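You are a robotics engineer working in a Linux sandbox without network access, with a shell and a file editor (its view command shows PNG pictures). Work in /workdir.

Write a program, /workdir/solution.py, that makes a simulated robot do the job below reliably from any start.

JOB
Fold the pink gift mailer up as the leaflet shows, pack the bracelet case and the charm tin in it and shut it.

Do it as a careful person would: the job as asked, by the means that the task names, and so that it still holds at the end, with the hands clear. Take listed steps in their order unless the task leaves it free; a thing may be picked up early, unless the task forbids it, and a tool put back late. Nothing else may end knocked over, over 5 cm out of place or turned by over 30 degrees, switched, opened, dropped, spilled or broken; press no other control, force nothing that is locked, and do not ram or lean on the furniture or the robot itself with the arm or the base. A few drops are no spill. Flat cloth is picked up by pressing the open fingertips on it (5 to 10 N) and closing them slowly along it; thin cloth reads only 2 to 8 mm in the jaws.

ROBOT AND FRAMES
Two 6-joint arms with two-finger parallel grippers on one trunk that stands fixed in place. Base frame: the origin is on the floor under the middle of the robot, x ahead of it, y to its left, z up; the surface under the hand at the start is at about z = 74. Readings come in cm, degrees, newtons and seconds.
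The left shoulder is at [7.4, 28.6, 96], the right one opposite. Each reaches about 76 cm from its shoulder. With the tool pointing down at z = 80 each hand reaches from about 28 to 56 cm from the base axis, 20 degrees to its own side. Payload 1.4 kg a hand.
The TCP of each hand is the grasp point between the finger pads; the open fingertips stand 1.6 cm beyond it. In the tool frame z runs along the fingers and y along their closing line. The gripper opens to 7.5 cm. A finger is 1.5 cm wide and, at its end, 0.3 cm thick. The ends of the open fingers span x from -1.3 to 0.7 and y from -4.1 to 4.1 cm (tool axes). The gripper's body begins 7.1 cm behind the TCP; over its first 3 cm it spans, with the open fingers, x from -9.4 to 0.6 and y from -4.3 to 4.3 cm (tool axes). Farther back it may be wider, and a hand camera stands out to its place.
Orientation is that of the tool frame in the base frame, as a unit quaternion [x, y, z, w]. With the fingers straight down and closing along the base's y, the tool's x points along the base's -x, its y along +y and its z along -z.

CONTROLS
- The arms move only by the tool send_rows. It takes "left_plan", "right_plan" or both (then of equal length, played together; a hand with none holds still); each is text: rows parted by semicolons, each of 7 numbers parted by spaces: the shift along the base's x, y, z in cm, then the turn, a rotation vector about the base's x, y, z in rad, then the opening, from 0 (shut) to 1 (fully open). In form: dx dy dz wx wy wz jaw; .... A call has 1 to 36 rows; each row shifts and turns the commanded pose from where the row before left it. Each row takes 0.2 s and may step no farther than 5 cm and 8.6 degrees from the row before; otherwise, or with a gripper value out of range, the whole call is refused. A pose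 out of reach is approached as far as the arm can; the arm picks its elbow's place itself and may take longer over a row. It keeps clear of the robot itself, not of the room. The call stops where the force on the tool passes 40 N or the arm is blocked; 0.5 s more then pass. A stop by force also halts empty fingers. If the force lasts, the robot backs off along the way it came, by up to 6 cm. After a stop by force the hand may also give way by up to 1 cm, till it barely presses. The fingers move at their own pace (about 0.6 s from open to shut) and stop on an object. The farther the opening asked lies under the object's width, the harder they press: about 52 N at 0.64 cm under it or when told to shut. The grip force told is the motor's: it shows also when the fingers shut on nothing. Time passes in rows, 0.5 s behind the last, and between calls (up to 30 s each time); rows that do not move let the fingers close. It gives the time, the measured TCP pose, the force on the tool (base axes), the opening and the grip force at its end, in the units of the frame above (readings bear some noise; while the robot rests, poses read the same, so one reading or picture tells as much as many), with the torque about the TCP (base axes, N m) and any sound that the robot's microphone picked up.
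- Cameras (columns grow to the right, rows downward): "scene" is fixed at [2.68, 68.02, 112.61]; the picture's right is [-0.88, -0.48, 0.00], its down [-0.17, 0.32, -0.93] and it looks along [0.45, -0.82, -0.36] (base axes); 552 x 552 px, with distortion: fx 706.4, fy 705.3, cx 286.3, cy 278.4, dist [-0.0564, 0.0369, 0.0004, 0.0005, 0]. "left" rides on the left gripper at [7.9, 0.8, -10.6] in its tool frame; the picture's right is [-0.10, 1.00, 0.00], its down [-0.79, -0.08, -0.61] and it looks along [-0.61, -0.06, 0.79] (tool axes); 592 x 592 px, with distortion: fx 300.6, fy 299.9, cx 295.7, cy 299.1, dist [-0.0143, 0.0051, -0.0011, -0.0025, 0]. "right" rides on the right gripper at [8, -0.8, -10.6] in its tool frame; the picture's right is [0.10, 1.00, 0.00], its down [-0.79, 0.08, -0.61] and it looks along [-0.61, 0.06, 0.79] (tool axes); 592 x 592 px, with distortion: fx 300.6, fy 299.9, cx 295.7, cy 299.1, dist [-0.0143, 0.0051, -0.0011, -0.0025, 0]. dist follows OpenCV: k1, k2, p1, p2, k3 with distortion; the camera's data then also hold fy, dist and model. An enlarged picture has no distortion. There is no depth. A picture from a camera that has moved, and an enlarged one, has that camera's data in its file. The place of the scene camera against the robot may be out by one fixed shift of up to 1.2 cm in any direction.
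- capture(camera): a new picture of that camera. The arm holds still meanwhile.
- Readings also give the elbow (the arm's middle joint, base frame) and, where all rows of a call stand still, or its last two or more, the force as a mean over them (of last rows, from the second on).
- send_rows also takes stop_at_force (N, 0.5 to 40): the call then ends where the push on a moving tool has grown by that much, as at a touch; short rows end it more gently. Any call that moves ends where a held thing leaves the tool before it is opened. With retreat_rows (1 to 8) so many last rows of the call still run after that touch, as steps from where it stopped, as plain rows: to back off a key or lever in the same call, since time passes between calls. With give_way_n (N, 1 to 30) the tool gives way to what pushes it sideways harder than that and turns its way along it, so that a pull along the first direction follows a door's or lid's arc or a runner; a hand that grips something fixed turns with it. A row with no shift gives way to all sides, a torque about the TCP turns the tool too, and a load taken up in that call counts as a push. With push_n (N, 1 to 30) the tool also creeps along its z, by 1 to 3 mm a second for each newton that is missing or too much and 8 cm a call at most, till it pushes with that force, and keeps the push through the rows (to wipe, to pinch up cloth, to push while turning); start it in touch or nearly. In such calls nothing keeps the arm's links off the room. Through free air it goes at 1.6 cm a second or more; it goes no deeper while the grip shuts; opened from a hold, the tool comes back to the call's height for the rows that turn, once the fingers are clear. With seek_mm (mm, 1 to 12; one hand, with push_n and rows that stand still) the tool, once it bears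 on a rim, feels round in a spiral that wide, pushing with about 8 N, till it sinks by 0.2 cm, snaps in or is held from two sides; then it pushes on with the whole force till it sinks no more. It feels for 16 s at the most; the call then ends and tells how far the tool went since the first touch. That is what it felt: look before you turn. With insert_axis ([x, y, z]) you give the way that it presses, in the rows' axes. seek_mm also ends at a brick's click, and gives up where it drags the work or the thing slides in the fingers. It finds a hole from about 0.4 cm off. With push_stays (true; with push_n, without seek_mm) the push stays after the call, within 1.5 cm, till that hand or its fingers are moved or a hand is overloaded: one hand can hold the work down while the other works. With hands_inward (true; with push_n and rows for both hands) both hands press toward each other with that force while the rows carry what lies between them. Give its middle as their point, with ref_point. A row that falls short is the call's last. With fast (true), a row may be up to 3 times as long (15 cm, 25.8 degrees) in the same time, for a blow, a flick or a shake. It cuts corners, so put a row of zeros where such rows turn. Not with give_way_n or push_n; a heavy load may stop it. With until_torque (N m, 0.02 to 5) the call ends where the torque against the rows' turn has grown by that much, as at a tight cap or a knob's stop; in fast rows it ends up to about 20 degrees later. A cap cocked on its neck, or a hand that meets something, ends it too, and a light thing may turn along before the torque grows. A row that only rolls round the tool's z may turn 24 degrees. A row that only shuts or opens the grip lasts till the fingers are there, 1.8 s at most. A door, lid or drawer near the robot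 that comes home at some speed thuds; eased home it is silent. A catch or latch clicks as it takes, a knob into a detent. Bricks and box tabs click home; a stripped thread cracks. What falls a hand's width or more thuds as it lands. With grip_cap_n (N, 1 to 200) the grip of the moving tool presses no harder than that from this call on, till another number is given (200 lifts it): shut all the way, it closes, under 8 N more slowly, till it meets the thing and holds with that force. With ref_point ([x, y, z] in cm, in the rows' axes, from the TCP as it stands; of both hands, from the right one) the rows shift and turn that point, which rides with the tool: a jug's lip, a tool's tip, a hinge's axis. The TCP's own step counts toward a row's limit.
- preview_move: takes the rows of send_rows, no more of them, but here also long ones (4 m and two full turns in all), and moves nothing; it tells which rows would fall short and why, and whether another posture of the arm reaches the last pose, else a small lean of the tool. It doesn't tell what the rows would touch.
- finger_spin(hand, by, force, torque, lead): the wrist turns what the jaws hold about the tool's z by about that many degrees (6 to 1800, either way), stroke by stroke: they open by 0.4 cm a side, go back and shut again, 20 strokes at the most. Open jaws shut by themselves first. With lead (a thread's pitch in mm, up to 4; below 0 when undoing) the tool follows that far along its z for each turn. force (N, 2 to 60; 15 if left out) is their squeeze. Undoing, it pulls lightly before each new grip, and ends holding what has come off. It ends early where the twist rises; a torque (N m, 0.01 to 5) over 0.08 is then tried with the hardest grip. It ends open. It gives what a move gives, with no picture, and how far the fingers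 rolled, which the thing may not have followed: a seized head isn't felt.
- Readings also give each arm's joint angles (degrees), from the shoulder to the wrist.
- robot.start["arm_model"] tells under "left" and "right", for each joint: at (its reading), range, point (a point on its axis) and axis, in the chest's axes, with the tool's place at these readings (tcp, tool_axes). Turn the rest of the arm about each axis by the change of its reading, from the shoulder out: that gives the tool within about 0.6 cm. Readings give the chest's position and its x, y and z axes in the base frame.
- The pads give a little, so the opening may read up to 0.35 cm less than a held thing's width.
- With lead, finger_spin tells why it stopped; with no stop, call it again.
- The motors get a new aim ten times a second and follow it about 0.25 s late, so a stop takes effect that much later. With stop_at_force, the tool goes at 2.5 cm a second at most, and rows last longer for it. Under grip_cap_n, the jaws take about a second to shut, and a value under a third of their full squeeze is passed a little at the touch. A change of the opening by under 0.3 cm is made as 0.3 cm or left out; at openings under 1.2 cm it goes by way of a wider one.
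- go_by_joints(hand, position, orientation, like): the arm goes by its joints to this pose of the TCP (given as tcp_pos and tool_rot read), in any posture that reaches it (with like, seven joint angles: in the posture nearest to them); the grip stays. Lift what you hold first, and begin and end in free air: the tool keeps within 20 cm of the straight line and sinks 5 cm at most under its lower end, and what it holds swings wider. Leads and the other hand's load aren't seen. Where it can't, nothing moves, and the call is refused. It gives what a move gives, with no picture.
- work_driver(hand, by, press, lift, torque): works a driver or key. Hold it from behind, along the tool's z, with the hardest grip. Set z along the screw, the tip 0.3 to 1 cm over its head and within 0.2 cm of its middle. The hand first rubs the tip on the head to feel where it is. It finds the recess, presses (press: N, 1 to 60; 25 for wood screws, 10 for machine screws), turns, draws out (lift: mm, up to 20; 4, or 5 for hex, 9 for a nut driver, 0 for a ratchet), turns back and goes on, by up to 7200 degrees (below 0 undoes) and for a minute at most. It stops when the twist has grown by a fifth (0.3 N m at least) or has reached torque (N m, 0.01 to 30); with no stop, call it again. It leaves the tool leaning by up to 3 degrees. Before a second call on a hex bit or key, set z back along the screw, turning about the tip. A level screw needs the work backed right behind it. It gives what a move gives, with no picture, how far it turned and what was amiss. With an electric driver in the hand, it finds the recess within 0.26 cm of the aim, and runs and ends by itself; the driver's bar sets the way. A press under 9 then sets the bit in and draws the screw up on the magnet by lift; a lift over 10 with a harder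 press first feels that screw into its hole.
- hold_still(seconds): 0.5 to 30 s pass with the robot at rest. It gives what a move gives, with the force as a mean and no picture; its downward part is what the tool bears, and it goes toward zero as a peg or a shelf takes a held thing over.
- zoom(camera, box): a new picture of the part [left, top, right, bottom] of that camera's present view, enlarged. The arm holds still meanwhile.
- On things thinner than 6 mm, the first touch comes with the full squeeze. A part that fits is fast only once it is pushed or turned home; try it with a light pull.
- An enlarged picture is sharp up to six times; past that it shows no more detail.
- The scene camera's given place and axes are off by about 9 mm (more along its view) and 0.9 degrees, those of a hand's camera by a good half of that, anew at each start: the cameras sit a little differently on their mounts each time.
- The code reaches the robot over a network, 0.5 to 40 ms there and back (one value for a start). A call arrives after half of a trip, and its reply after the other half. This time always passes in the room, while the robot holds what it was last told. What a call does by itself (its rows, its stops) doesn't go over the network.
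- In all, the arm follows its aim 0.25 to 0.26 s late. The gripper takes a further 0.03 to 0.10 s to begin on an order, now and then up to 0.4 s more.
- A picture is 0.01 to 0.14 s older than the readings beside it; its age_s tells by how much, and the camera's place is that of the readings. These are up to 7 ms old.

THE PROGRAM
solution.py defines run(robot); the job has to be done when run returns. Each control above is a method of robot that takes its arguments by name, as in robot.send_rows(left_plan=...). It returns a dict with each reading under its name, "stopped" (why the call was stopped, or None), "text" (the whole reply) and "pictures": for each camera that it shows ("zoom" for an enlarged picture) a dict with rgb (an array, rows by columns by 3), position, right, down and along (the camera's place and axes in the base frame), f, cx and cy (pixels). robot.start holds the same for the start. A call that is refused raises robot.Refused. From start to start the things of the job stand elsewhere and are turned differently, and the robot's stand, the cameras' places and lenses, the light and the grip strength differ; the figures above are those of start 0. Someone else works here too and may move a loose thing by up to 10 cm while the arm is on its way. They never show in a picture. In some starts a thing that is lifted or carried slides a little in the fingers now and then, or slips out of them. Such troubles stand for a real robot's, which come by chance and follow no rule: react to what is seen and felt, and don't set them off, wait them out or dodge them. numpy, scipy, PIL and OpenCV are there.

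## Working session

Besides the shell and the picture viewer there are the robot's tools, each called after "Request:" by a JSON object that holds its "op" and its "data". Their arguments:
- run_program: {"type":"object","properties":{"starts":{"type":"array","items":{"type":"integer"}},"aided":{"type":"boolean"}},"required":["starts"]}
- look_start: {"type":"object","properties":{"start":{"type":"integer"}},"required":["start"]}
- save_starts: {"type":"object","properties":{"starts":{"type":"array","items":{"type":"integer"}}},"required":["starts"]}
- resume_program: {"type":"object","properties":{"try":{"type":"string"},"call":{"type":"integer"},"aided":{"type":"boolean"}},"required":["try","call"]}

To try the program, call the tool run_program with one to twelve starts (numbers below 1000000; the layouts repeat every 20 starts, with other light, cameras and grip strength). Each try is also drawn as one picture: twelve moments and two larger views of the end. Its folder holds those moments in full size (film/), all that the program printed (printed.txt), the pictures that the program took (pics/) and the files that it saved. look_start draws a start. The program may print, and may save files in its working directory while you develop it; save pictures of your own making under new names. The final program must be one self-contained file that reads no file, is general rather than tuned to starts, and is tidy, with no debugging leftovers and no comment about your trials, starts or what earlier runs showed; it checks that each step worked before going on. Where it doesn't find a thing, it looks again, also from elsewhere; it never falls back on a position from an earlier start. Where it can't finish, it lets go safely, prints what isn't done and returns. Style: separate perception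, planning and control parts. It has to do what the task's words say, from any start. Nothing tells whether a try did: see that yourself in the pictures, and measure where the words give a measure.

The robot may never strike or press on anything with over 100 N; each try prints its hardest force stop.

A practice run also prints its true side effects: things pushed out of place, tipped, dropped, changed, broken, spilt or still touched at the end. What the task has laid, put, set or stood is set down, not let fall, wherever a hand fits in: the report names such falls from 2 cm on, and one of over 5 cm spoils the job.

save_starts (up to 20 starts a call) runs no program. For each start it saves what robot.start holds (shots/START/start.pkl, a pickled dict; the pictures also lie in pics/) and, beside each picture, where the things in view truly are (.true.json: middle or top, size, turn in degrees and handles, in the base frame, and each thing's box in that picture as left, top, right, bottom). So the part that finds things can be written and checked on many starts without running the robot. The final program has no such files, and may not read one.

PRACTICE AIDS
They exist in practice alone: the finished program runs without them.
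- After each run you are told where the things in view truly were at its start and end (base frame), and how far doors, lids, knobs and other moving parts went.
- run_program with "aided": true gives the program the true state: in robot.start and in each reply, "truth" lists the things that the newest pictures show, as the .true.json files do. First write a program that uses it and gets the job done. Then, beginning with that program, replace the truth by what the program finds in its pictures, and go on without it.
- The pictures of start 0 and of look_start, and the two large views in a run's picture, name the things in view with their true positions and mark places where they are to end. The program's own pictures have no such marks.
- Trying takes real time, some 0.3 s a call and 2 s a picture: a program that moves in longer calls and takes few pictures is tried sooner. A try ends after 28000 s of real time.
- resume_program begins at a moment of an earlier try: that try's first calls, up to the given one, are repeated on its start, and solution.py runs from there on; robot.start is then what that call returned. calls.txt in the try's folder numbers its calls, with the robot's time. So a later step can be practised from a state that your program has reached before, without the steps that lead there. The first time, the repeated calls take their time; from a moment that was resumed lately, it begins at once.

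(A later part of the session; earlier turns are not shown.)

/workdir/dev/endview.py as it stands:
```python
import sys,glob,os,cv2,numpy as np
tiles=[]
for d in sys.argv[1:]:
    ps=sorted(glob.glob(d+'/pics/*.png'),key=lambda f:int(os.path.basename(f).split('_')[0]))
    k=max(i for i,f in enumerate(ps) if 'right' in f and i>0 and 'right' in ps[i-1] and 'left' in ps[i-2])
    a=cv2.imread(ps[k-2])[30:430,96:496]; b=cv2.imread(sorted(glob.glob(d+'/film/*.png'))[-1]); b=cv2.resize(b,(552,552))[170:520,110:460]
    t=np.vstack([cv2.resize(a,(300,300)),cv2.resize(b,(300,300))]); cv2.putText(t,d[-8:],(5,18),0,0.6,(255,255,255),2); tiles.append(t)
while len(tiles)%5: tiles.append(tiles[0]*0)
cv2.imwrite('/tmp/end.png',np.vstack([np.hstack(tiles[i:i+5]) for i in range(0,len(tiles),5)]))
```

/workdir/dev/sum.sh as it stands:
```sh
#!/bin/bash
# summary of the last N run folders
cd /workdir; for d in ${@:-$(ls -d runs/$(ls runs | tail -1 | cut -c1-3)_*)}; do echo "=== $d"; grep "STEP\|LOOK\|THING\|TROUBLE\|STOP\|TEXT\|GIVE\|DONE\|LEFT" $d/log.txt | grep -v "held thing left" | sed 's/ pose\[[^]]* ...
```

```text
truly, parts that move: pink gift mailer wall top turns from 90 (shut) to 0 (open) degrees: -0 at the start, -0 to 91.3 on the way, 90.8 at the end; pink gift mailer inner wall turns from 90 (shut) to 0 (open) degrees: -0 at the start, -0.5 to 120.9 on the way, 89.1 at the end; pink gift mailer front wall turns from 90 (shut) to 0 (open) degrees: 0 at the start, -0.2 to 90.5 on the way, 89.5 at the end; pink gift mailer left front ear turns from 90 (shut) to 0 (open) degrees: -0 at the start, -7.6 to 150.7 on the way, 89.6 at the end; pink gift mailer right back ear turns from 90 (shut) to 0 (open) degrees: 0 at the start, -5.5 to 162 on the way, 89.5 at the end; pink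 gift mailer right lid wing turns from 90 (shut) to 0 (open) degrees: 0 at the start, 0 to 158.3 on the way, 93.6 at the end; pink gift mailer left side turns from 90 (shut) to 0 (open) degrees: -0 at the start, -0 to 138.4 on the way, 89.3 at the end; pink gift mailer right front ear turns from 90 (shut) to 0 (open) degrees: -0 at the start, -5.5 to 166.8 on the way, 89.6 at the end
The mailer is folded, packed and shut.

start 403: the program ran to its end; ended at 1725 s after 991 calls; force stops 1, the hardest at 40 N; side effects: none; picture: runs/102_start403/film.png
truly, at the start (base frame, cm): pink gift mailer middle [31.2, 3.2, 74.1], turned -170.0 degrees; bracelet case middle [27.3, -44.3, 74.9], turned -169.0 degrees; pink gift mailer inside top [31.2, 3.0, 74.3], turned -170.0 degrees; charm tin middle [39.5, 42.3, 74.8], turned -172.0 degrees; pink gift mailer lid flap middle [36.5, -26.4, 74.1], turned to 0.0 degrees (shut 90.0, open 0.0); folding leaflet middle [60.1, 34.0, 87.3], turned 90.0 degrees; pink gift mailer inner wall middle [28.2, 19.8, 74.1], turned to -0.0 degrees (shut 90.0, open 0.0); pink gift mailer lid middle [34.8, -17.0, 74.1], turned to 0.0 degrees (shut 90.0, open 0.0); pink gift mailer wall top middle [28.8, 16.7, 74.1], turned to -0.0 degrees (shut 90.0, open 0.0); pink gift mailer left lid wing middle [45.1, -15.5, 74.1], turned to 0.0 degrees (shut 90.0, open 0.0); pink gift mailer left front ear middle [40.7, 15.3, 74.1], turned to -0.0 degrees (shut 90.0, open 0.0)
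truly, at the end (base frame, cm): pink gift mailer middle [38.8, 5.9, 74.1], turned -180.0 degrees; pink gift mailer inside top [38.8, 5.8, 74.3], turned -180.0 degrees; pink gift mailer wall top middle [38.8, 13.3, 79.8], turned to 91.8 degrees (shut 90.0, open 0.0); pink gift mailer front wall middle [38.8, 13.6, 77.0], turned to 89.5 degrees (shut 90.0, open 0.0); pink gift mailer inner wall middle [38.8, 12.9, 77.0], turned to 87.5 degrees (shut 90.0, open 0.0); pink gift mailer lid flap middle [38.8, 12.5, 77.2], turned to 86.6 degrees (shut 90.0, open 0.0); pink gift mailer left front ear middle [44.5, 13.3, 77.0], turned to 89.6 degrees (shut 90.0, open 0.0); folding leaflet middle [60.1, 34.0, 87.3], turned 90.0 degrees; pink gift mailer right side middle [30.1, 5.9, 77.0], turned to 89.5 degrees (shut 90.0, open 0.0); pink gift mailer right lid wing middle [30.8, 5.5, 77.5], turned to 94.6 degrees (shut 90.0, open 0.0); pink gift mailer lid middle [38.8, 5.2, 79.7], turned to 93.2 degrees (shut 90.0, open 0.0); pink gift mailer left lid wing middle [46.8, 5.5, 77.5], turned to 94.6 degrees (shut 90.0, open 0.0); pink gift mailer right back ear middle [33.1, -1.4, 77.0], turned to 89.5 degrees (shut 90.0, open 0.0); pink gift mailer left side middle [47.5, 6.0, 77.0], turned to 89.5 degrees (shut 90.0, open 0.0); pink gift mailer back wall middle [38.8, -1.8, 77.0], turned to 87.9 degrees (shut 90.0, open 0.0); pink gift mailer left back ear middle [44.5, -1.4, 77.0], turned to 89.5 degrees (shut 90.0, open 0.0)
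truly, parts that move: pink gift mailer lid flap turns from 90 (shut) to 0 (open) degrees: 0 at the start, 0 to 123 on the way, 86.6 at the end; pink gift mailer inner wall turns from 90 (shut) to 0 (open) degrees: -0 at the start, -0.8 to 122.4 on the way, 87.5 at the end; pink gift mailer lid turns from 90 (shut) to 0 (open) degrees: 0 at the start, -0.6 to 93.2 on the way, 93.2 at the end; pink gift mailer wall top turns from 90 (shut) to 0 (open) degrees: -0 at the start, -0.1 to 92.8 on the way, 91.8 at the end; pink gift mailer left lid wing turns from 90 (shut) to 0 (open) degrees: 0 at the start, 0 to 160.7 on the way, 94.6 at the end; pink gift mailer left front ear turns from 90 (shut) to 0 (open) degrees: -0 at the start, -7.5 to 150.8 on the way, 89.6 at the end; pink gift mailer front wall turns from 90 (shut) to 0 (open) degrees: -0 at the start, -0.2 to 90.5 on the way, 89.5 at the end; pink gift mailer back wall turns from 90 (shut) to 0 (open) degrees: -0 at the start, -1.5 to 90.4 on the way, 87.9 at the end
Backing off: a move was cut short: stopped in row 7 (left hand): the force on the tool passed its limit at 40 N (the readings are from after the stop); the commanded pose is now the measured one.
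The mailer is folded, packed and shut.

start 404: the program ran to its end; ended at 1567 s after 889 calls; force stops 0; side effects: none; picture: runs/102_start404/film.png
truly, at the start (base frame, cm): pink gift mailer middle [45.8, 0.4, 74.1], turned 177.0 degrees; bracelet case middle [65.1, -44.0, 74.9], turned 55.0 degrees; pink gift mailer inside top [45.8, 0.2, 74.3], turned 177.0 degrees; charm tin middle [39.6, 29.4, 74.8], turned -91.0 degrees; pink gift mailer right front ear middle [34.8, 11.2, 74.2], turned to 0.0 degrees (shut 90.0, open 0.0); pink gift mailer right side middle [34.3, 1.0, 74.1], turned to 0.0 degrees (shut 90.0, open 0.0); pink gift mailer front wall middle [46.3, 10.9, 74.1], turned to -0.0 degrees (shut 90.0, open 0.0); pink gift mailer wall top middle [46.5, 14.1, 74.2], turned to -0.0 degrees (shut 90.0, open 0.0); pink gift mailer inner wall middle [46.6, 17.2, 74.2], turned to -0.0 degrees (shut 90.0, open 0.0); pink gift mailer right back ear middle [33.8, -9.3, 74.1], turned to 0.0 degrees (shut 90.0, open 0.0); pink gift mailer back wall middle [45.3, -10.1, 74.1], turned to -0.0 degrees (shut 90.0, open 0.0); pink gift mailer left front ear middle [57.8, 10.1, 74.2], turned to 0.0 degrees (shut 90.0, open 0.0); pink gift mailer left side middle [57.3, -0.2, 74.1], turned to 0.0 degrees (shut 90.0, open 0.0); pink gift mailer right lid wing middle [34.4, -19.9, 74.1], turned to 0.0 degrees (shut 90.0, open 0.0); pink gift mailer left back ear middle [56.8, -10.4, 74.1], turned to 0.0 degrees (shut 90.0, open 0.0); pink gift mailer lid flap middle [44.3, -29.6, 74.1], turned to -0.0 degrees (shut 90.0, open 0.0)
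truly, at the end (base frame, cm): pink gift mailer middle [41.4, 6.3, 74.1], turned -179.0 degrees; pink gift mailer inside top [41.4, 6.1, 74.3], turned -179.0 degrees; pink gift mailer wall top middle [41.2, 13.6, 79.9], turned to 89.5 degrees (shut 90.0, open 0.0); pink gift mailer front wall middle [41.2, 14.0, 77.0], turned to 89.5 degrees (shut 90.0, open 0.0); pink gift mailer inner wall middle [41.2, 13.3, 77.0], turned to 89.8 degrees (shut 90.0, open 0.0); pink gift mailer lid flap middle [41.2, 12.8, 77.3], turned to 87.2 degrees (shut 90.0, open 0.0); pink gift mailer left front ear middle [47.0, 13.8, 77.0], turned to 89.6 degrees (shut 90.0, open 0.0); pink gift mailer right side middle [32.7, 6.1, 77.0], turned to 89.4 degrees (shut 90.0, open 0.0); pink gift mailer right lid wing middle [33.4, 5.7, 77.6], turned to 95.2 degrees (shut 90.0, open 0.0); pink gift mailer lid middle [41.4, 5.6, 79.8], turned to 92.7 degrees (shut 90.0, open 0.0); pink gift mailer left lid wing middle [49.4, 6.1, 77.6], turned to 94.3 degrees (shut 90.0, open 0.0); pink gift mailer left side middle [50.1, 6.5, 77.0], turned to 89.4 degrees (shut 90.0, open 0.0); pink gift mailer right back ear middle [35.8, -1.2, 77.0], turned to 89.5 degrees (shut 90.0, open 0.0); pink gift mailer back wall middle [41.6, -1.5, 77.0], turned to 87.8 degrees (shut 90.0, open 0.0); folding leaflet middle [70.1, 34.0, 87.3], turned 90.0 degrees; pink gift mailer left back ear middle [47.3, -0.9, 77.0], turned to 89.5 degrees (shut 90.0, open 0.0)
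truly, parts that move: pink gift mailer right front ear turns from 90 (shut) to 0 (open) degrees: 0 at the start, -7 to 163.5 on the way, 89.6 at the end; pink gift mailer right side turns from 90 (shut) to 0 (open) degrees: 0 at the start, 0 to 137.8 on the way, 89.4 at the end; pink gift mailer front wall turns from 90 (shut) to 0 (open) degrees: -0 at the start, -0.2 to 90.5 on the way, 89.5 at the end; pink gift mailer wall top turns from 90 (shut) to 0 (open) degrees: -0 at the start, -0 to 90.7 on the way, 89.5 at the end; pink gift mailer inner wall turns from 90 (shut) to 0 (open) degrees: -0 at the start, -0.9 to 122.9 on the way, 89.8 at the end; pink gift mailer right back ear turns from 90 (shut) to 0 (open) degrees: 0 at the start, -7 to 166.6 on the way, 89.5 at the end; pink gift mailer back wall turns from 90 (shut) to 0 (open) degrees: -0 at the start, -1.4 to 90.6 on the way, 87.8 at the end; pink gift mailer left front ear turns from 90 (shut) to 0 (open) degrees: 0 at the start, -5.7 to 155.1 on the way, 89.6 at the end
The mailer is folded, packed and shut.

start 405: the program ran to its end; ended at 1702 s after 1001 calls; force stops 0; side effects: none; picture: runs/102_start405/film.png
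truly, at the start (base frame, cm): pink gift mailer middle [36.6, 1.1, 74.1], turned 158.0 degrees; bracelet case middle [42.3, -43.4, 74.9], turned 80.0 degrees; pink gift mailer inside top [36.5, 1.0, 74.3], turned 158.0 degrees; charm tin middle [35.3, 30.6, 74.8], turned 37.0 degrees; pink gift mailer right side middle [25.9, 5.5, 74.1], turned to -0.0 degrees (shut 90.0, open 0.0); pink gift mailer right front ear middle [29.8, 15.0, 74.1], turned to -0.0 degrees (shut 90.0, open 0.0); pink gift mailer right back ear middle [22.1, -4.0, 74.1], turned to 0.0 degrees (shut 90.0, open 0.0); pink gift mailer front wall middle [40.6, 10.9, 74.1], turned to -0.0 degrees (shut 90.0, open 0.0); pink gift mailer back wall middle [32.6, -8.6, 74.1], turned to -0.0 degrees (shut 90.0, open 0.0); pink gift mailer wall top middle [41.8, 13.8, 74.1], turned to -0.0 degrees (shut 90.0, open 0.0); pink gift mailer inner wall middle [42.9, 16.8, 74.1], turned to -0.0 degrees (shut 90.0, open 0.0); pink gift mailer lid flap middle [25.3, -26.7, 74.1], turned to 0.0 degrees (shut 90.0, open 0.0); pink gift mailer right lid wing middle [19.1, -14.3, 74.1], turned to 0.0 degrees (shut 90.0, open 0.0); pink gift mailer left side middle [47.3, -3.2, 74.1], turned to -0.0 degrees (shut 90.0, open 0.0); pink gift mailer left front ear middle [51.1, 6.3, 74.1], turned to -0.0 degrees (shut 90.0, open 0.0); pink gift mailer lid middle [28.9, -17.9, 74.1], turned to 0.0 degrees (shut 90.0, open 0.0)
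truly, at the end (base frame, cm): pink gift mailer middle [40.4, 7.2, 74.1], turned -178.0 degrees; pink gift mailer wall top middle [40.2, 14.5, 79.9], turned to 89.9 degrees (shut 90.0, open 0.0); pink gift mailer front wall middle [40.2, 14.8, 77.0], turned to 89.5 degrees (shut 90.0, open 0.0); pink gift mailer inner wall middle [40.2, 14.1, 77.0], turned to 89.4 degrees (shut 90.0, open 0.0); pink gift mailer lid flap middle [40.2, 13.7, 77.4], turned to 87.5 degrees (shut 90.0, open 0.0); pink gift mailer left front ear middle [45.9, 14.7, 77.0], turned to 89.6 degrees (shut 90.0, open 0.0); pink gift mailer right side middle [31.7, 6.9, 77.0], turned to 89.3 degrees (shut 90.0, open 0.0); pink gift mailer right lid wing middle [32.3, 6.5, 77.7], turned to 93.5 degrees (shut 90.0, open 0.0); pink gift mailer lid middle [40.4, 6.4, 79.8], turned to 92.3 degrees (shut 90.0, open 0.0); folding leaflet middle [65.1, 29.0, 87.3], turned 90.0 degrees; pink gift mailer left lid wing middle [48.5, 7.0, 77.7], turned to 93.6 degrees (shut 90.0, open 0.0); pink gift mailer left side middle [49.1, 7.4, 77.0], turned to 89.3 degrees (shut 90.0, open 0.0); pink gift mailer right back ear middle [34.8, -0.4, 77.0], turned to 89.5 degrees (shut 90.0, open 0.0); pink gift mailer back wall middle [40.6, -0.6, 77.0], turned to 87.8 degrees (shut 90.0, open 0.0); mailer leaflet middle [68.1, -18.0, 87.3], turned -89.0 degrees; pink gift mailer left back ear middle [46.3, 0.0, 77.0], turned to 89.5 degrees (shut 90.0, open 0.0)
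truly, parts that move: pink gift mailer right side turns from 90 (shut) to 0 (open) degrees: -0 at the start, -0 to 135.8 on the way, 89.3 at the end; pink gift mailer right front ear turns from 90 (shut) to 0 (open) degrees: -0 at the start, -2.6 to 154.8 on the way, 89.6 at the end; pink gift mailer right back ear turns from 90 (shut) to 0 (open) degrees: 0 at the start, -2.6 to 166.9 on the way, 89.5 at the end; pink gift mailer front wall turns from 90 (shut) to 0 (open) degrees: -0 at the start, -0.2 to 90.5 on the way, 89.5 at the end; pink gift mailer back wall turns from 90 (shut) to 0 (open) degrees: -0 at the start, -1.6 to 90.5 on the way, 87.8 at the end; pink gift mailer wall top turns from 90 (shut) to 0 (open) degrees: -0 at the start, -0 to 91.1 on the way, 89.9 at the end; pink gift mailer inner wall turns from 90 (shut) to 0 (open) degrees: -0 at the start, -0.5 to 122.2 on the way, 89.4 at the end; pink gift mailer lid flap turns from 90 (shut) to 0 (open) degrees: 0 at the start, 0 to 113.9 on the way, 87.5 at the end
Could not lay out the blank: the left hand finds nothing to press on.
The mailer is folded, packed and shut.

start 406: the program ran to its end; ended at 1638 s after 931 calls; force stops 0; side effects: none; picture: runs/102_start406/film.png
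truly, at the start (base frame, cm): pink gift mailer middle [41.1, 7.3, 74.1], turned -169.0 degrees; bracelet case middle [29.4, -34.8, 74.9], turned -98.0 degrees; pink gift mailer inside top [41.1, 7.1, 74.3], turned -169.0 degrees; charm tin middle [39.3, 37.0, 74.8], turned 120.0 degrees; pink gift mailer right lid wing middle [34.8, -15.1, 74.1], turned to 0.0 degrees (shut 90.0, open 0.0); pink gift mailer right back ear middle [31.7, -4.9, 74.1], turned to 0.0 degrees (shut 90.0, open 0.0); pink gift mailer lid middle [44.9, -12.9, 74.1], turned to 0.0 degrees (shut 90.0, open 0.0); pink gift mailer back wall middle [43.0, -3.0, 74.1], turned to -0.0 degrees (shut 90.0, open 0.0); pink gift mailer right side middle [29.7, 5.1, 74.1], turned to -0.0 degrees (shut 90.0, open 0.0); pink gift mailer lid flap middle [46.7, -22.2, 74.1], turned to 0.0 degrees (shut 90.0, open 0.0); pink gift mailer left lid wing middle [55.2, -11.2, 74.1], turned to 0.0 degrees (shut 90.0, open 0.0); pink gift mailer left back ear middle [54.3, -0.6, 74.1], turned to 0.0 degrees (shut 90.0, open 0.0); pink gift mailer right front ear middle [27.8, 15.2, 74.1], turned to -0.0 degrees (shut 90.0, open 0.0); pink gift mailer left side middle [52.4, 9.5, 74.1], turned to -0.0 degrees (shut 90.0, open 0.0); pink gift mailer front wall middle [39.1, 17.6, 74.1], turned to -0.0 degrees (shut 90.0, open 0.0); mailer leaflet middle [68.1, -14.9, 87.3], turned -89.0 degrees
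truly, at the end (base frame, cm): pink gift mailer middle [39.7, 7.1, 74.1], turned -179.0 degrees; pink gift mailer inside top [39.7, 6.9, 74.3], turned -179.0 degrees; pink gift mailer wall top middle [39.5, 14.4, 79.9], turned to 89.6 degrees (shut 90.0, open 0.0); pink gift mailer front wall middle [39.5, 14.8, 77.0], turned to 89.5 degrees (shut 90.0, open 0.0); pink gift mailer inner wall middle [39.5, 14.0, 77.0], turned to 89.7 degrees (shut 90.0, open 0.0); pink gift mailer lid flap middle [39.5, 13.6, 77.2], turned to 86.7 degrees (shut 90.0, open 0.0); pink gift mailer left front ear middle [45.2, 14.5, 77.0], turned to 89.6 degrees (shut 90.0, open 0.0); pink gift mailer right side middle [31.0, 6.9, 77.0], turned to 89.4 degrees (shut 90.0, open 0.0); pink gift mailer right lid wing middle [31.6, 6.5, 77.5], turned to 93.1 degrees (shut 90.0, open 0.0); pink gift mailer lid middle [39.7, 6.4, 79.7], turned to 93.1 degrees (shut 90.0, open 0.0); folding leaflet middle [65.1, 34.0, 87.3], turned 90.0 degrees; pink gift mailer left lid wing middle [47.7, 6.8, 77.5], turned to 94.1 degrees (shut 90.0, open 0.0); pink gift mailer left side middle [48.3, 7.3, 77.0], turned to 89.4 degrees (shut 90.0, open 0.0); pink gift mailer right back ear middle [34.1, -0.4, 77.0], turned to 89.5 degrees (shut 90.0, open 0.0); pink gift mailer back wall middle [39.8, -0.7, 77.0], turned to 87.9 degrees (shut 90.0, open 0.0); pink gift mailer left back ear middle [45.5, -0.1, 77.0], turned to 89.5 degrees (shut 90.0, open 0.0)
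truly, parts that move: pink gift mailer right lid wing turns from 90 (shut) to 0 (open) degrees: 0 at the start, 0 to 157.4 on the way, 93.1 at the end; pink gift mailer right back ear turns from 90 (shut) to 0 (open) degrees: 0 at the start, -0.2 to 166.8 on the way, 89.5 at the end; pink gift mailer lid turns from 90 (shut) to 0 (open) degrees: 0 at the start, -0.7 to 93.1 on the way, 93.1 at the end; pink gift mailer back wall turns from 90 (shut) to 0 (open) degrees: -0 at the start, -1.4 to 90.5 on the way, 87.9 at the end; pink gift mailer right side turns from 90 (shut) to 0 (open) degrees: -0 at the start, -0 to 133 on the way, 89.4 at the end; pink gift mailer lid flap turns from 90 (shut) to 0 (open) degrees: 0 at the start, 0 to 123.7 on the way, 86.7 at the end; pink gift mailer left lid wing turns from 90 (shut) to 0 (open) degrees: 0 at the start, 0 to 160.3 on the way, 94.1 at the end; pink gift mailer left back ear turns from 90 (shut) to 0 (open) degrees: 0 at the start, -7.7 to 170.6 on the way, 89.5 at the end
The mailer is folded, packed and shut.

start 407: the program ran to its end; ended at 1497 s after 851 calls; force stops 0; side effects: none; picture: runs/102_start407/film.png
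truly, at the start (base frame, cm): pink gift mailer middle [35.2, -0.4, 74.1], turned 179.0 degrees; bracelet case middle [34.2, -41.2, 74.9], turned -102.0 degrees; pink gift mailer inside top [35.2, -0.6, 74.3], turned 179.0 degrees; charm tin middle [48.4, 16.8, 74.8], turned 94.0 degrees; pink gift mailer lid middle [34.8, -20.9, 74.1], turned to 0.0 degrees (shut 90.0, open 0.0); pink gift mailer back wall middle [35.0, -10.9, 74.1], turned to -0.0 degrees (shut 90.0, open 0.0); pink gift mailer left lid wing middle [45.2, -21.5, 74.1], turned to 0.0 degrees (shut 90.0, open 0.0); pink gift mailer right lid wing middle [24.4, -21.1, 74.1], turned to 0.0 degrees (shut 90.0, open 0.0); pink gift mailer lid flap middle [34.6, -30.5, 74.1], turned to 0.0 degrees (shut 90.0, open 0.0); pink gift mailer left back ear middle [46.5, -10.9, 74.1], turned to 0.0 degrees (shut 90.0, open 0.0); pink gift mailer right back ear middle [23.5, -10.4, 74.1], turned to 0.0 degrees (shut 90.0, open 0.0); pink gift mailer left side middle [46.7, -0.7, 74.1], turned to -0.0 degrees (shut 90.0, open 0.0); pink gift mailer right side middle [23.7, -0.2, 74.1], turned to -0.0 degrees (shut 90.0, open 0.0); mailer leaflet middle [67.3, -10.3, 87.3], turned -90.0 degrees; pink gift mailer front wall middle [35.4, 10.1, 74.1], turned to -0.0 degrees (shut 90.0, open 0.0); pink gift mailer inner wall middle [35.6, 16.4, 74.1], turned to -0.0 degrees (shut 90.0, open 0.0)
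truly, at the end (base frame, cm): pink gift mailer middle [41.0, 6.9, 74.1], turned -179.0 degrees; pink gift mailer inside top [41.0, 6.7, 74.3], turned -179.0 degrees; charm tin middle [37.3, 6.8, 75.1], turned 86.0 degrees; pink gift mailer wall top middle [40.9, 14.2, 79.8], turned to 91.6 degrees (shut 90.0, open 0.0); pink gift mailer front wall middle [40.9, 14.6, 77.0], turned to 89.5 degrees (shut 90.0, open 0.0); pink gift mailer inner wall middle [40.9, 13.9, 77.0], turned to 87.7 degrees (shut 90.0, open 0.0); pink gift mailer lid flap middle [40.9, 13.4, 77.3], turned to 86.9 degrees (shut 90.0, open 0.0); pink gift mailer left front ear middle [46.6, 14.3, 77.0], turned to 89.6 degrees (shut 90.0, open 0.0); pink gift mailer right side middle [32.3, 6.8, 77.0], turned to 89.6 degrees (shut 90.0, open 0.0); pink gift mailer right lid wing middle [32.9, 6.4, 77.6], turned to 94.3 degrees (shut 90.0, open 0.0); pink gift mailer lid middle [41.0, 6.2, 79.8], turned to 92.9 degrees (shut 90.0, open 0.0); folding leaflet middle [65.1, 34.0, 87.3], turned 90.0 degrees; pink gift mailer left lid wing middle [49.0, 6.6, 77.6], turned to 95.7 degrees (shut 90.0, open 0.0); pink gift mailer left side middle [49.6, 7.0, 77.0], turned to 89.6 degrees (shut 90.0, open 0.0); pink gift mailer right back ear middle [35.3, -0.5, 77.0], turned to 89.5 degrees (shut 90.0, open 0.0); pink gift mailer back wall middle [41.1, -0.9, 77.0], turned to 87.8 degrees (shut 90.0, open 0.0)
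truly, parts that move: pink gift mailer lid turns from 90 (shut) to 0 (open) degrees: 0 at the start, -0.6 to 92.9 on the way, 92.9 at the end; pink gift mailer back wall turns from 90 (shut) to 0 (open) degrees: -0 at the start, -1.4 to 90.5 on the way, 87.8 at the end; pink gift mailer left lid wing turns from 90 (shut) to 0 (open) degrees: 0 at the start, 0 to 161.3 on the way, 95.7 at the end; pink gift mailer right lid wing turns from 90 (shut) to 0 (open) degrees: 0 at the start, 0 to 158.7 on the way, 94.3 at the end; pink gift mailer lid flap turns from 90 (shut) to 0 (open) degrees: 0 at the start, 0 to 122.4 on the way, 86.9 at the end; pink gift mailer left back ear turns from 90 (shut) to 0 (open) degrees: 0 at the start, -5 to 168.3 on the way, 89.6 at the end; pink gift mailer right back ear turns from 90 (shut) to 0 (open) degrees: 0 at the start, -10.3 to 165.9 on the way, 89.5 at the end; pink gift mailer left side turns from 90 (shut) to 0 (open) degrees: -0 at the start, -0 to 137.2 on the way, 89.6 at the end
The mailer is folded, packed and shut.

start 408: the program ran to its end; ended at 1305 s after 720 calls; force stops 1, the hardest at 40 N; side effects: none; picture: runs/102_start408/film.png
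truly, at the start (base frame, cm): pink gift mailer middle [40.2, -0.7, 74.1], turned 165.0 degrees; bracelet case middle [47.4, -38.5, 74.9], turned -92.0 degrees; pink gift mailer inside top [40.2, -0.9, 74.3], turned 165.0 degrees; charm tin middle [50.2, 30.3, 74.8], turned 99.0 degrees; pink gift mailer right front ear middle [31.7, 12.1, 74.1], turned to -0.0 degrees (shut 90.0, open 0.0); pink gift mailer right side middle [29.1, 2.2, 74.1], turned to -0.0 degrees (shut 90.0, open 0.0); pink gift mailer front wall middle [42.9, 9.4, 74.1], turned to -0.0 degrees (shut 90.0, open 0.0); pink gift mailer wall top middle [43.7, 12.5, 74.1], turned to -0.0 degrees (shut 90.0, open 0.0); pink gift mailer right lid wing middle [24.9, -18.3, 74.1], turned to 0.0 degrees (shut 90.0, open 0.0); pink gift mailer back wall middle [37.5, -10.9, 74.1], turned to -0.0 degrees (shut 90.0, open 0.0); pink gift mailer right back ear middle [26.5, -7.7, 74.1], turned to 0.0 degrees (shut 90.0, open 0.0); pink gift mailer lid middle [35.0, -20.6, 74.1], turned to 0.0 degrees (shut 90.0, open 0.0); pink gift mailer inner wall middle [44.5, 15.6, 74.1], turned to -0.0 degrees (shut 90.0, open 0.0); pink gift mailer lid flap middle [32.6, -29.8, 74.1], turned to 0.0 degrees (shut 90.0, open 0.0); pink gift mailer left lid wing middle [44.9, -23.5, 74.1], turned to 0.0 degrees (shut 90.0, open 0.0); pink gift mailer left back ear middle [48.7, -13.6, 74.1], turned to 0.0 degrees (shut 90.0, open 0.0)
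truly, at the end (base frame, cm): pink gift mailer middle [41.6, 6.6, 74.1], turned 178.0 degrees; pink gift mailer inside top [41.6, 6.5, 74.3], turned 178.0 degrees; pink gift mailer right front ear middle [36.1, 14.1, 77.0], turned to 89.6 degrees (shut 90.0, open 0.0); pink gift mailer wall top middle [41.9, 14.0, 79.9], turned to 90.4 degrees (shut 90.0, open 0.0); pink gift mailer front wall middle [41.9, 14.3, 77.0], turned to 89.5 degrees (shut 90.0, open 0.0); pink gift mailer inner wall middle [41.8, 13.6, 77.0], turned to 88.9 degrees (shut 90.0, open 0.0); pink gift mailer lid flap middle [41.8, 13.1, 77.2], turned to 86.6 degrees (shut 90.0, open 0.0); pink gift mailer left front ear middle [47.6, 13.8, 77.0], turned to 89.6 degrees (shut 90.0, open 0.0); pink gift mailer right side middle [33.0, 6.9, 77.0], turned to 89.5 degrees (shut 90.0, open 0.0); pink gift mailer right lid wing middle [33.6, 6.4, 77.5], turned to 93.6 degrees (shut 90.0, open 0.0); pink gift mailer lid middle [41.6, 5.9, 79.7], turned to 93.2 degrees (shut 90.0, open 0.0); pink gift mailer left lid wing middle [49.6, 6.0, 77.5], turned to 95.9 degrees (shut 90.0, open 0.0); pink gift mailer left side middle [50.3, 6.4, 77.0], turned to 89.5 degrees (shut 90.0, open 0.0); pink gift mailer right back ear middle [35.7, -0.6, 77.0], turned to 89.5 degrees (shut 90.0, open 0.0); pink gift mailer back wall middle [41.4, -1.1, 77.0], turned to 87.9 degrees (shut 90.0, open 0.0); folding leaflet middle [70.1, 29.0, 87.3], turned 90.0 degrees
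truly, parts that move: pink gift mailer right front ear turns from 90 (shut) to 0 (open) degrees: -0 at the start, -5.4 to 162.6 on the way, 89.6 at the end; pink gift mailer right side turns from 90 (shut) to 0 (open) degrees: -0 at the start, -0 to 137.1 on the way, 89.5 at the end; pink gift mailer front wall turns from 90 (shut) to 0 (open) degrees: -0 at the start, -0.2 to 90.5 on the way, 89.5 at the end; pink gift mailer wall top turns from 90 (shut) to 0 (open) degrees: -0 at the start, -0 to 91.6 on the way, 90.4 at the end; pink gift mailer right lid wing turns from 90 (shut) to 0 (open) degrees: 0 at the start, 0 to 157.6 on the way, 93.6 at the end; pink gift mailer back wall turns from 90 (shut) to 0 (open) degrees: -0 at the start, -1 to 90.5 on the way, 87.9 at the end; pink gift mailer right back ear turns from 90 (shut) to 0 (open) degrees: 0 at the start, -5.3 to 167.6 on the way, 89.5 at the end; pink gift mailer lid turns from 90 (shut) to 0 (open) degrees: 0 at the start, -0.7 to 93.2 on the way, 93.2 at the end
Backing off: a move was cut short: stopped in row 3 (left hand): the force on the tool passed its limit at 40 N (the readings are from after the stop); the commanded pose is now the measured one.
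The mailer is folded, packed and shut.

start 409: the program ran to its end; ended at 1477 s after 855 calls; force stops 1, the hardest at 40 N; side effects: none; picture: runs/102_start409/film.png
truly, at the start (base frame, cm): pink gift mailer middle [38.3, -3.0, 74.1], turned -162.0 degrees; bracelet case middle [35.7, -51.6, 74.9], turned -10.0 degrees; pink gift mailer inside top [38.4, -3.1, 74.3], turned -162.0 degrees; charm tin middle [46.4, 22.8, 74.8], turned -176.0 degrees; pink gift mailer right lid wing middle [34.8, -26.0, 74.1], turned to 0.0 degrees (shut 90.0, open 0.0); pink gift mailer lid middle [44.5, -22.5, 74.1], turned to 0.0 degrees (shut 90.0, open 0.0); pink gift mailer lid flap middle [47.4, -31.6, 74.1], turned to 0.0 degrees (shut 90.0, open 0.0); pink gift mailer right back ear middle [30.5, -16.2, 74.1], turned to 0.0 degrees (shut 90.0, open 0.0); pink gift mailer right front ear middle [24.2, 3.3, 74.1], turned to -0.0 degrees (shut 90.0, open 0.0); pink gift mailer front wall middle [35.1, 7.1, 74.1], turned to -0.0 degrees (shut 90.0, open 0.0); pink gift mailer wall top middle [34.2, 10.1, 74.1], turned to -0.0 degrees (shut 90.0, open 0.0); pink gift mailer back wall middle [41.5, -13.0, 74.1], turned to -0.0 degrees (shut 90.0, open 0.0); pink gift mailer right side middle [27.3, -6.4, 74.1], turned to -0.0 degrees (shut 90.0, open 0.0); pink gift mailer inner wall middle [33.2, 13.1, 74.1], turned to -0.0 degrees (shut 90.0, open 0.0); pink gift mailer left lid wing middle [54.5, -19.7, 74.1], turned to 0.0 degrees (shut 90.0, open 0.0); pink gift mailer left front ear middle [46.2, 10.3, 74.1], turned to -0.0 degrees (shut 90.0, open 0.0)
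truly, at the end (base frame, cm): pink gift mailer middle [39.0, 6.2, 74.1], turned 179.0 degrees; pink gift mailer inside top [39.0, 6.0, 74.3], turned 179.0 degrees; pink gift mailer wall top middle [39.1, 13.5, 79.8], turned to 90.6 degrees (shut 90.0, open 0.0); pink gift mailer front wall middle [39.1, 13.9, 77.0], turned to 89.5 degrees (shut 90.0, open 0.0); pink gift mailer inner wall middle [39.1, 13.1, 77.0], turned to 88.7 degrees (shut 90.0, open 0.0); pink gift mailer lid flap middle [39.1, 12.7, 77.3], turned to 87.0 degrees (shut 90.0, open 0.0); pink gift mailer left front ear middle [44.9, 13.5, 77.0], turned to 89.6 degrees (shut 90.0, open 0.0); pink gift mailer right side middle [30.4, 6.3, 77.0], turned to 89.4 degrees (shut 90.0, open 0.0); pink gift mailer right lid wing middle [31.0, 5.9, 77.6], turned to 93.8 degrees (shut 90.0, open 0.0); pink gift mailer lid middle [39.0, 5.5, 79.8], turned to 92.8 degrees (shut 90.0, open 0.0); pink gift mailer left lid wing middle [47.0, 5.7, 77.6], turned to 95.6 degrees (shut 90.0, open 0.0); pink gift mailer left side middle [47.7, 6.1, 77.0], turned to 89.4 degrees (shut 90.0, open 0.0); folding leaflet middle [65.1, 24.0, 87.3], turned 90.0 degrees; pink gift mailer right back ear middle [33.2, -1.1, 77.0], turned to 89.5 degrees (shut 90.0, open 0.0); pink gift mailer back wall middle [39.0, -1.6, 77.0], turned to 87.8 degrees (shut 90.0, open 0.0); pink gift mailer left back ear middle [44.7, -1.2, 77.0], turned to 89.5 degrees (shut 90.0, open 0.0)
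truly, parts that move: pink gift mailer right lid wing turns from 90 (shut) to 0 (open) degrees: 0 at the start, 0 to 157.8 on the way, 93.8 at the end; pink gift mailer lid turns from 90 (shut) to 0 (open) degrees: 0 at the start, -0.8 to 92.8 on the way, 92.8 at the end; pink gift mailer lid flap turns from 90 (shut) to 0 (open) degrees: 0 at the start, 0 to 122.6 on the way, 87 at the end; pink gift mailer right back ear turns from 90 (shut) to 0 (open) degrees: 0 at the start, -16.6 to 166.6 on the way, 89.5 at the end; pink gift mailer right front ear turns from 90 (shut) to 0 (open) degrees: -0 at the start, -16.7 to 164 on the way, 89.6 at the end; pink gift mailer front wall turns from 90 (shut) to 0 (open) degrees: -0 at the start, -0.1 to 90.6 on the way, 89.5 at the end; pink gift mailer wall top turns from 90 (shut) to 0 (open) degrees: -0 at the start, -0 to 91.9 on the way, 90.6 at the end; pink gift mailer back wall turns from 90 (shut) to 0 (open) degrees: -0 at the start, -1.3 to 90.5 on the way, 87.8 at the end
Backing off: a move was cut short: stopped in row 3 (left hand): the force on the tool passed its limit at 40 N (the readings are from after the stop); the commanded pose is now the measured one.
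The mailer is folded, packed and shut.
```

```bash
cd /workdir; cp solution.py dev/solution_run102.py; python3 dev/endview.py runs/102_start*; for s in 401 403 408 409; do echo == $s; grep -n -i "stopped\|force on" runs/102_start$s/calls.txt | head -3 | cut -c1-300; done; head -5 runs/102_start401/calls.txt | cut -c1-300
```

```text
== 401
== 403
== 408
== 409
1 1.3 s go_by_joints
2 2.0 s go_by_joints
3 6.8 s send_rows
4 10.4 s send_rows
5 10.4 s zoom
```

View /tmp/end.png

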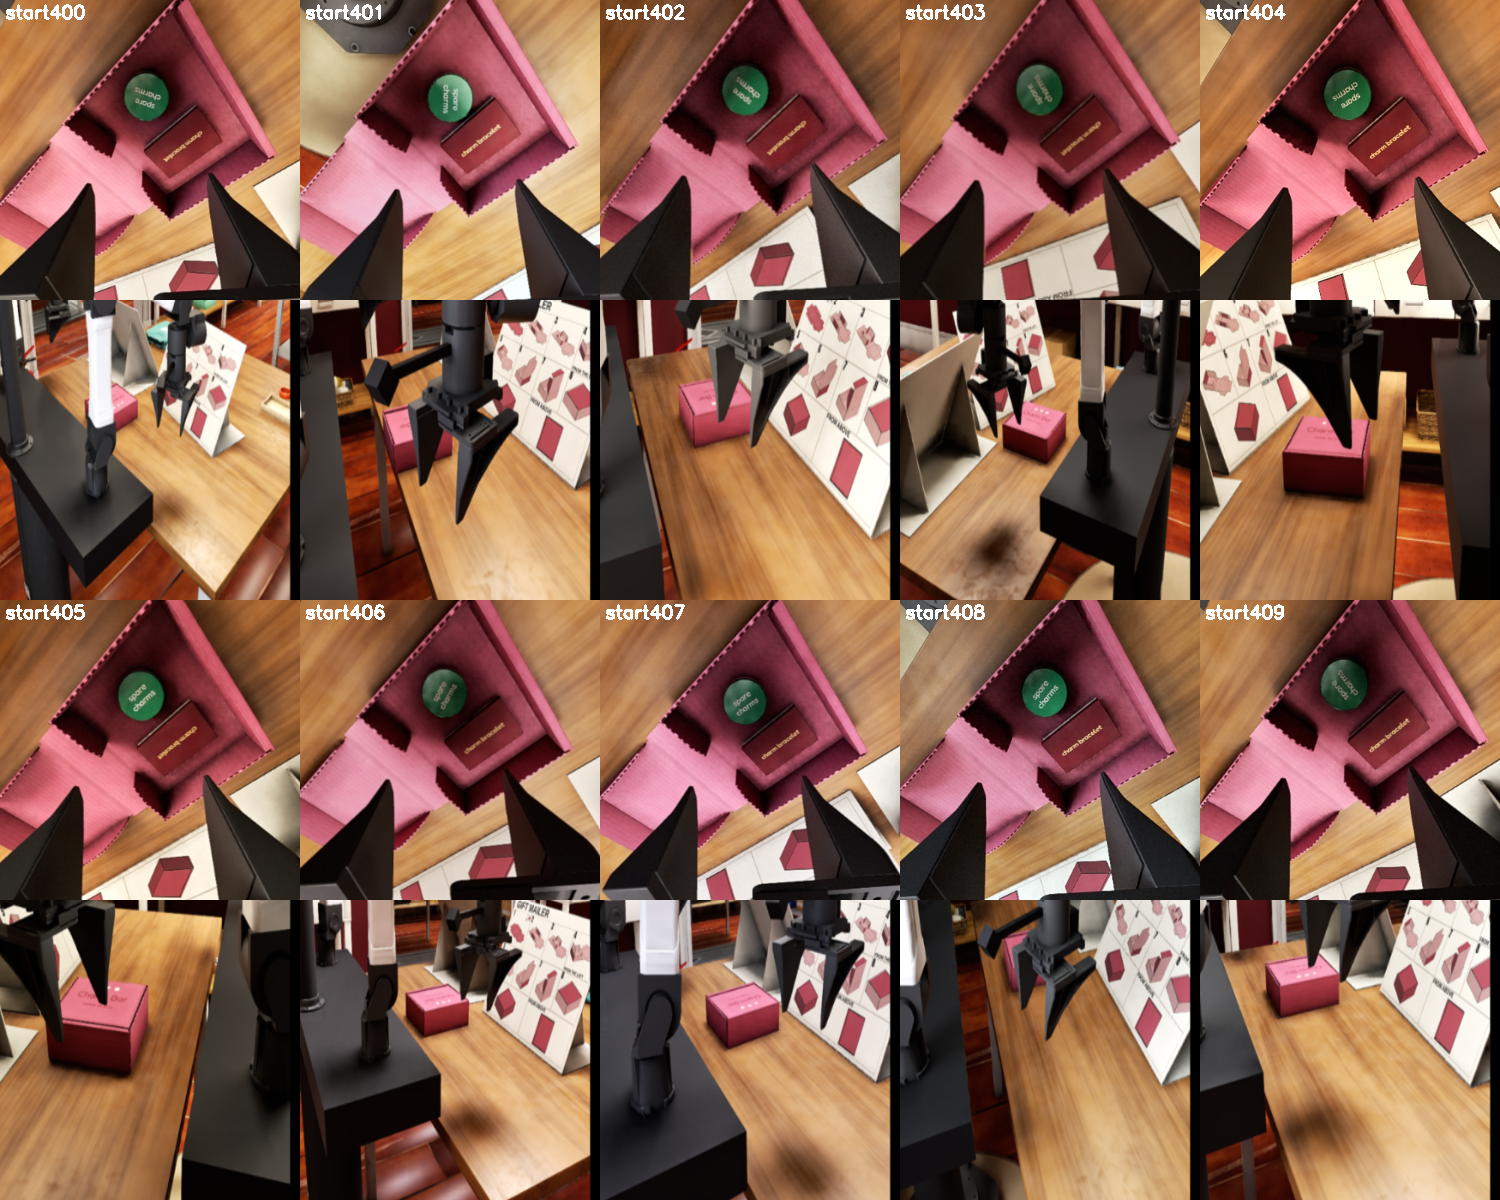

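```bash
cd /workdir; for s in 400 401 402 403 408 409; do echo == $s; grep -n "go_by_joints" runs/102_start$s/calls.txt | tr '\n' ';'; echo; grep hold_still runs/102_start$s/calls.txt | awk '{printf "%s ",$1}'; echo; done; cat dev/sum2.sh; cat dev/sol_drive.py | head -40
```

```text
== 400
1:1 0.8 s go_by_joints;2:2 1.5 s go_by_joints;
149 172 202 347 377 395 415 471 492 587 606 670 699 761 792 818 849 924 959 980 
== 401
1:1 1.3 s go_by_joints;2:2 2.0 s go_by_joints;281:281 474.1 s go_by_joints;283:283 475.6 s go_by_joints;
145 168 198 309 327 348 368 389 456 475 538 566 592 621 646 674 795 830 849 
== 402
1:1 0.7 s go_by_joints;2:2 1.4 s go_by_joints;543:543 886.8 s go_by_joints;563:563 921.6 s go_by_joints;
148 171 200 293 323 342 362 453 473 575 594 657 686 748 778 805 836 905 940 959 
== 403
1:1 0.8 s go_by_joints;2:2 1.5 s go_by_joints;261:261 433.2 s go_by_joints;263:263 434.8 s go_by_joints;570:570 982.0 s go_by_joints;590:590 1017.5 s go_by_joints;
118 140 166 285 311 364 384 476 495 603 665 693 759 788 814 846 929 963 981 
== 408
1:1 0.8 s go_by_joints;2:2 1.5 s go_by_joints;154:154 257.7 s go_by_joints;156:156 259.2 s go_by_joints;
130 181 240 268 287 307 327 348 412 437 468 494 525 553 584 654 688 709 
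== 409
1:1 0.8 s go_by_joints;2:2 1.5 s go_by_joints;170:170 277.6 s go_by_joints;172:172 279.0 s go_by_joints;522:522 873.4 s go_by_joints;542:542 907.6 s go_by_joints;
145 197 308 338 356 376 433 454 554 579 608 634 662 689 722 791 825 845 
#!/bin/bash
# short summary: no pose errors, only changed hinges
cd /workdir; dev/sum.sh "$@" | sed -E 's/ err\[[^]]*\]//g; s/ R=[0-9]\([^)]*\)//g; s/ I=[0-9]\([^)]*\)//g; s/fold the //; s/ t=[0-9]+//; s/THING (#[0-9]+) (bracelet|charm) /\1 /g; s/work:[0-9]+ > //; s/stopped in row [0-9]+ //; s/a move was cut short: //; s/the force on the tool passed its limit at//; s/\(the readings[^[]*//; s/ \|#[0-9]+( \|)/ |\1/g; s/\(([+-][01]\.[0-9]\??)\)//g' | grep -v "^Could\|^Backing" | cut -c1-${W:-420}
import sys,re; sys.path.insert(0,'/workdir/dev')
from harness import *
def run(robot):
    drive(begin(robot,override=False),tries=5,troubles=8)
```

```bash
cd /workdir; grep -h "^TROUBLE" runs/{085,091,098,100,101}_start*/log.txt | sed -E 's/\(the readin.* (guarded|work):/ /' | cut -c1-220
```

```text
TROUBLE #1064 the bracelet case is not to be seen work:238 > <lambda>:220 > fold_wing:136 > bring_wing:46 > bring_mailer:36 > clear_way:106 > find_thing:65
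TROUBLE #1164 the left hand cannot reach along its path guarded:161 > checked:172 > shut:177 > close_lid:576 > move:208 > rows:142
TROUBLE #1195 the left hand cannot reach along its path guarded:161 > checked:172 > shut:177 > close_lid:576 > move:208 > rows:142
TROUBLE #1065 the mailer is not where it was seen work:238 > shut:167 > checked:173 > look:222
TROUBLE #251 a move was cut short: stopped in row 7 (left hand): the force on the tool passed its limit at 40 N  162 > checked:173 > fold_side:91 > lift_edge:312 > squeeze:298 > press_along:293 > move:214 > play:207
TROUBLE #103 the mailer is not where it was seen work:247 > set_out:76 > bring_side:41 > bring_mailer:37 > checked:174 > look:223
TROUBLE #207 the mailer is not where it was seen work:247 > lift_inner:81 > checked:174 > look:223
TROUBLE #238 the mailer is not where it was seen work:247 > find_mailer:266 > look:223
TROUBLE #297 the mailer is not where it was seen work:247 > <lambda>:219 > fold_side:89 > checked:174 > look:223
TROUBLE #402 the mailer is not where it was seen work:247 > <lambda>:219 > fold_side:87 > bring_side:41 > bring_mailer:37 > checked:174 > look:223
TROUBLE #73 a move was cut short: stopped in row 2 (left hand): the force on the tool passed its limit at 43 N  247 > set_out:76 > bring_side:41 > bring_mailer:36 > clear_way:111 > slide_thing:89 > press_along:293 > move
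TROUBLE #318 a move was cut short: stopped in row 7 (left hand): the force on the tool passed its limit at 40 N  162 > checked:173 > fold_side:91 > lift_edge:312 > squeeze:298 > press_along:293 > move:214 > play:207
```

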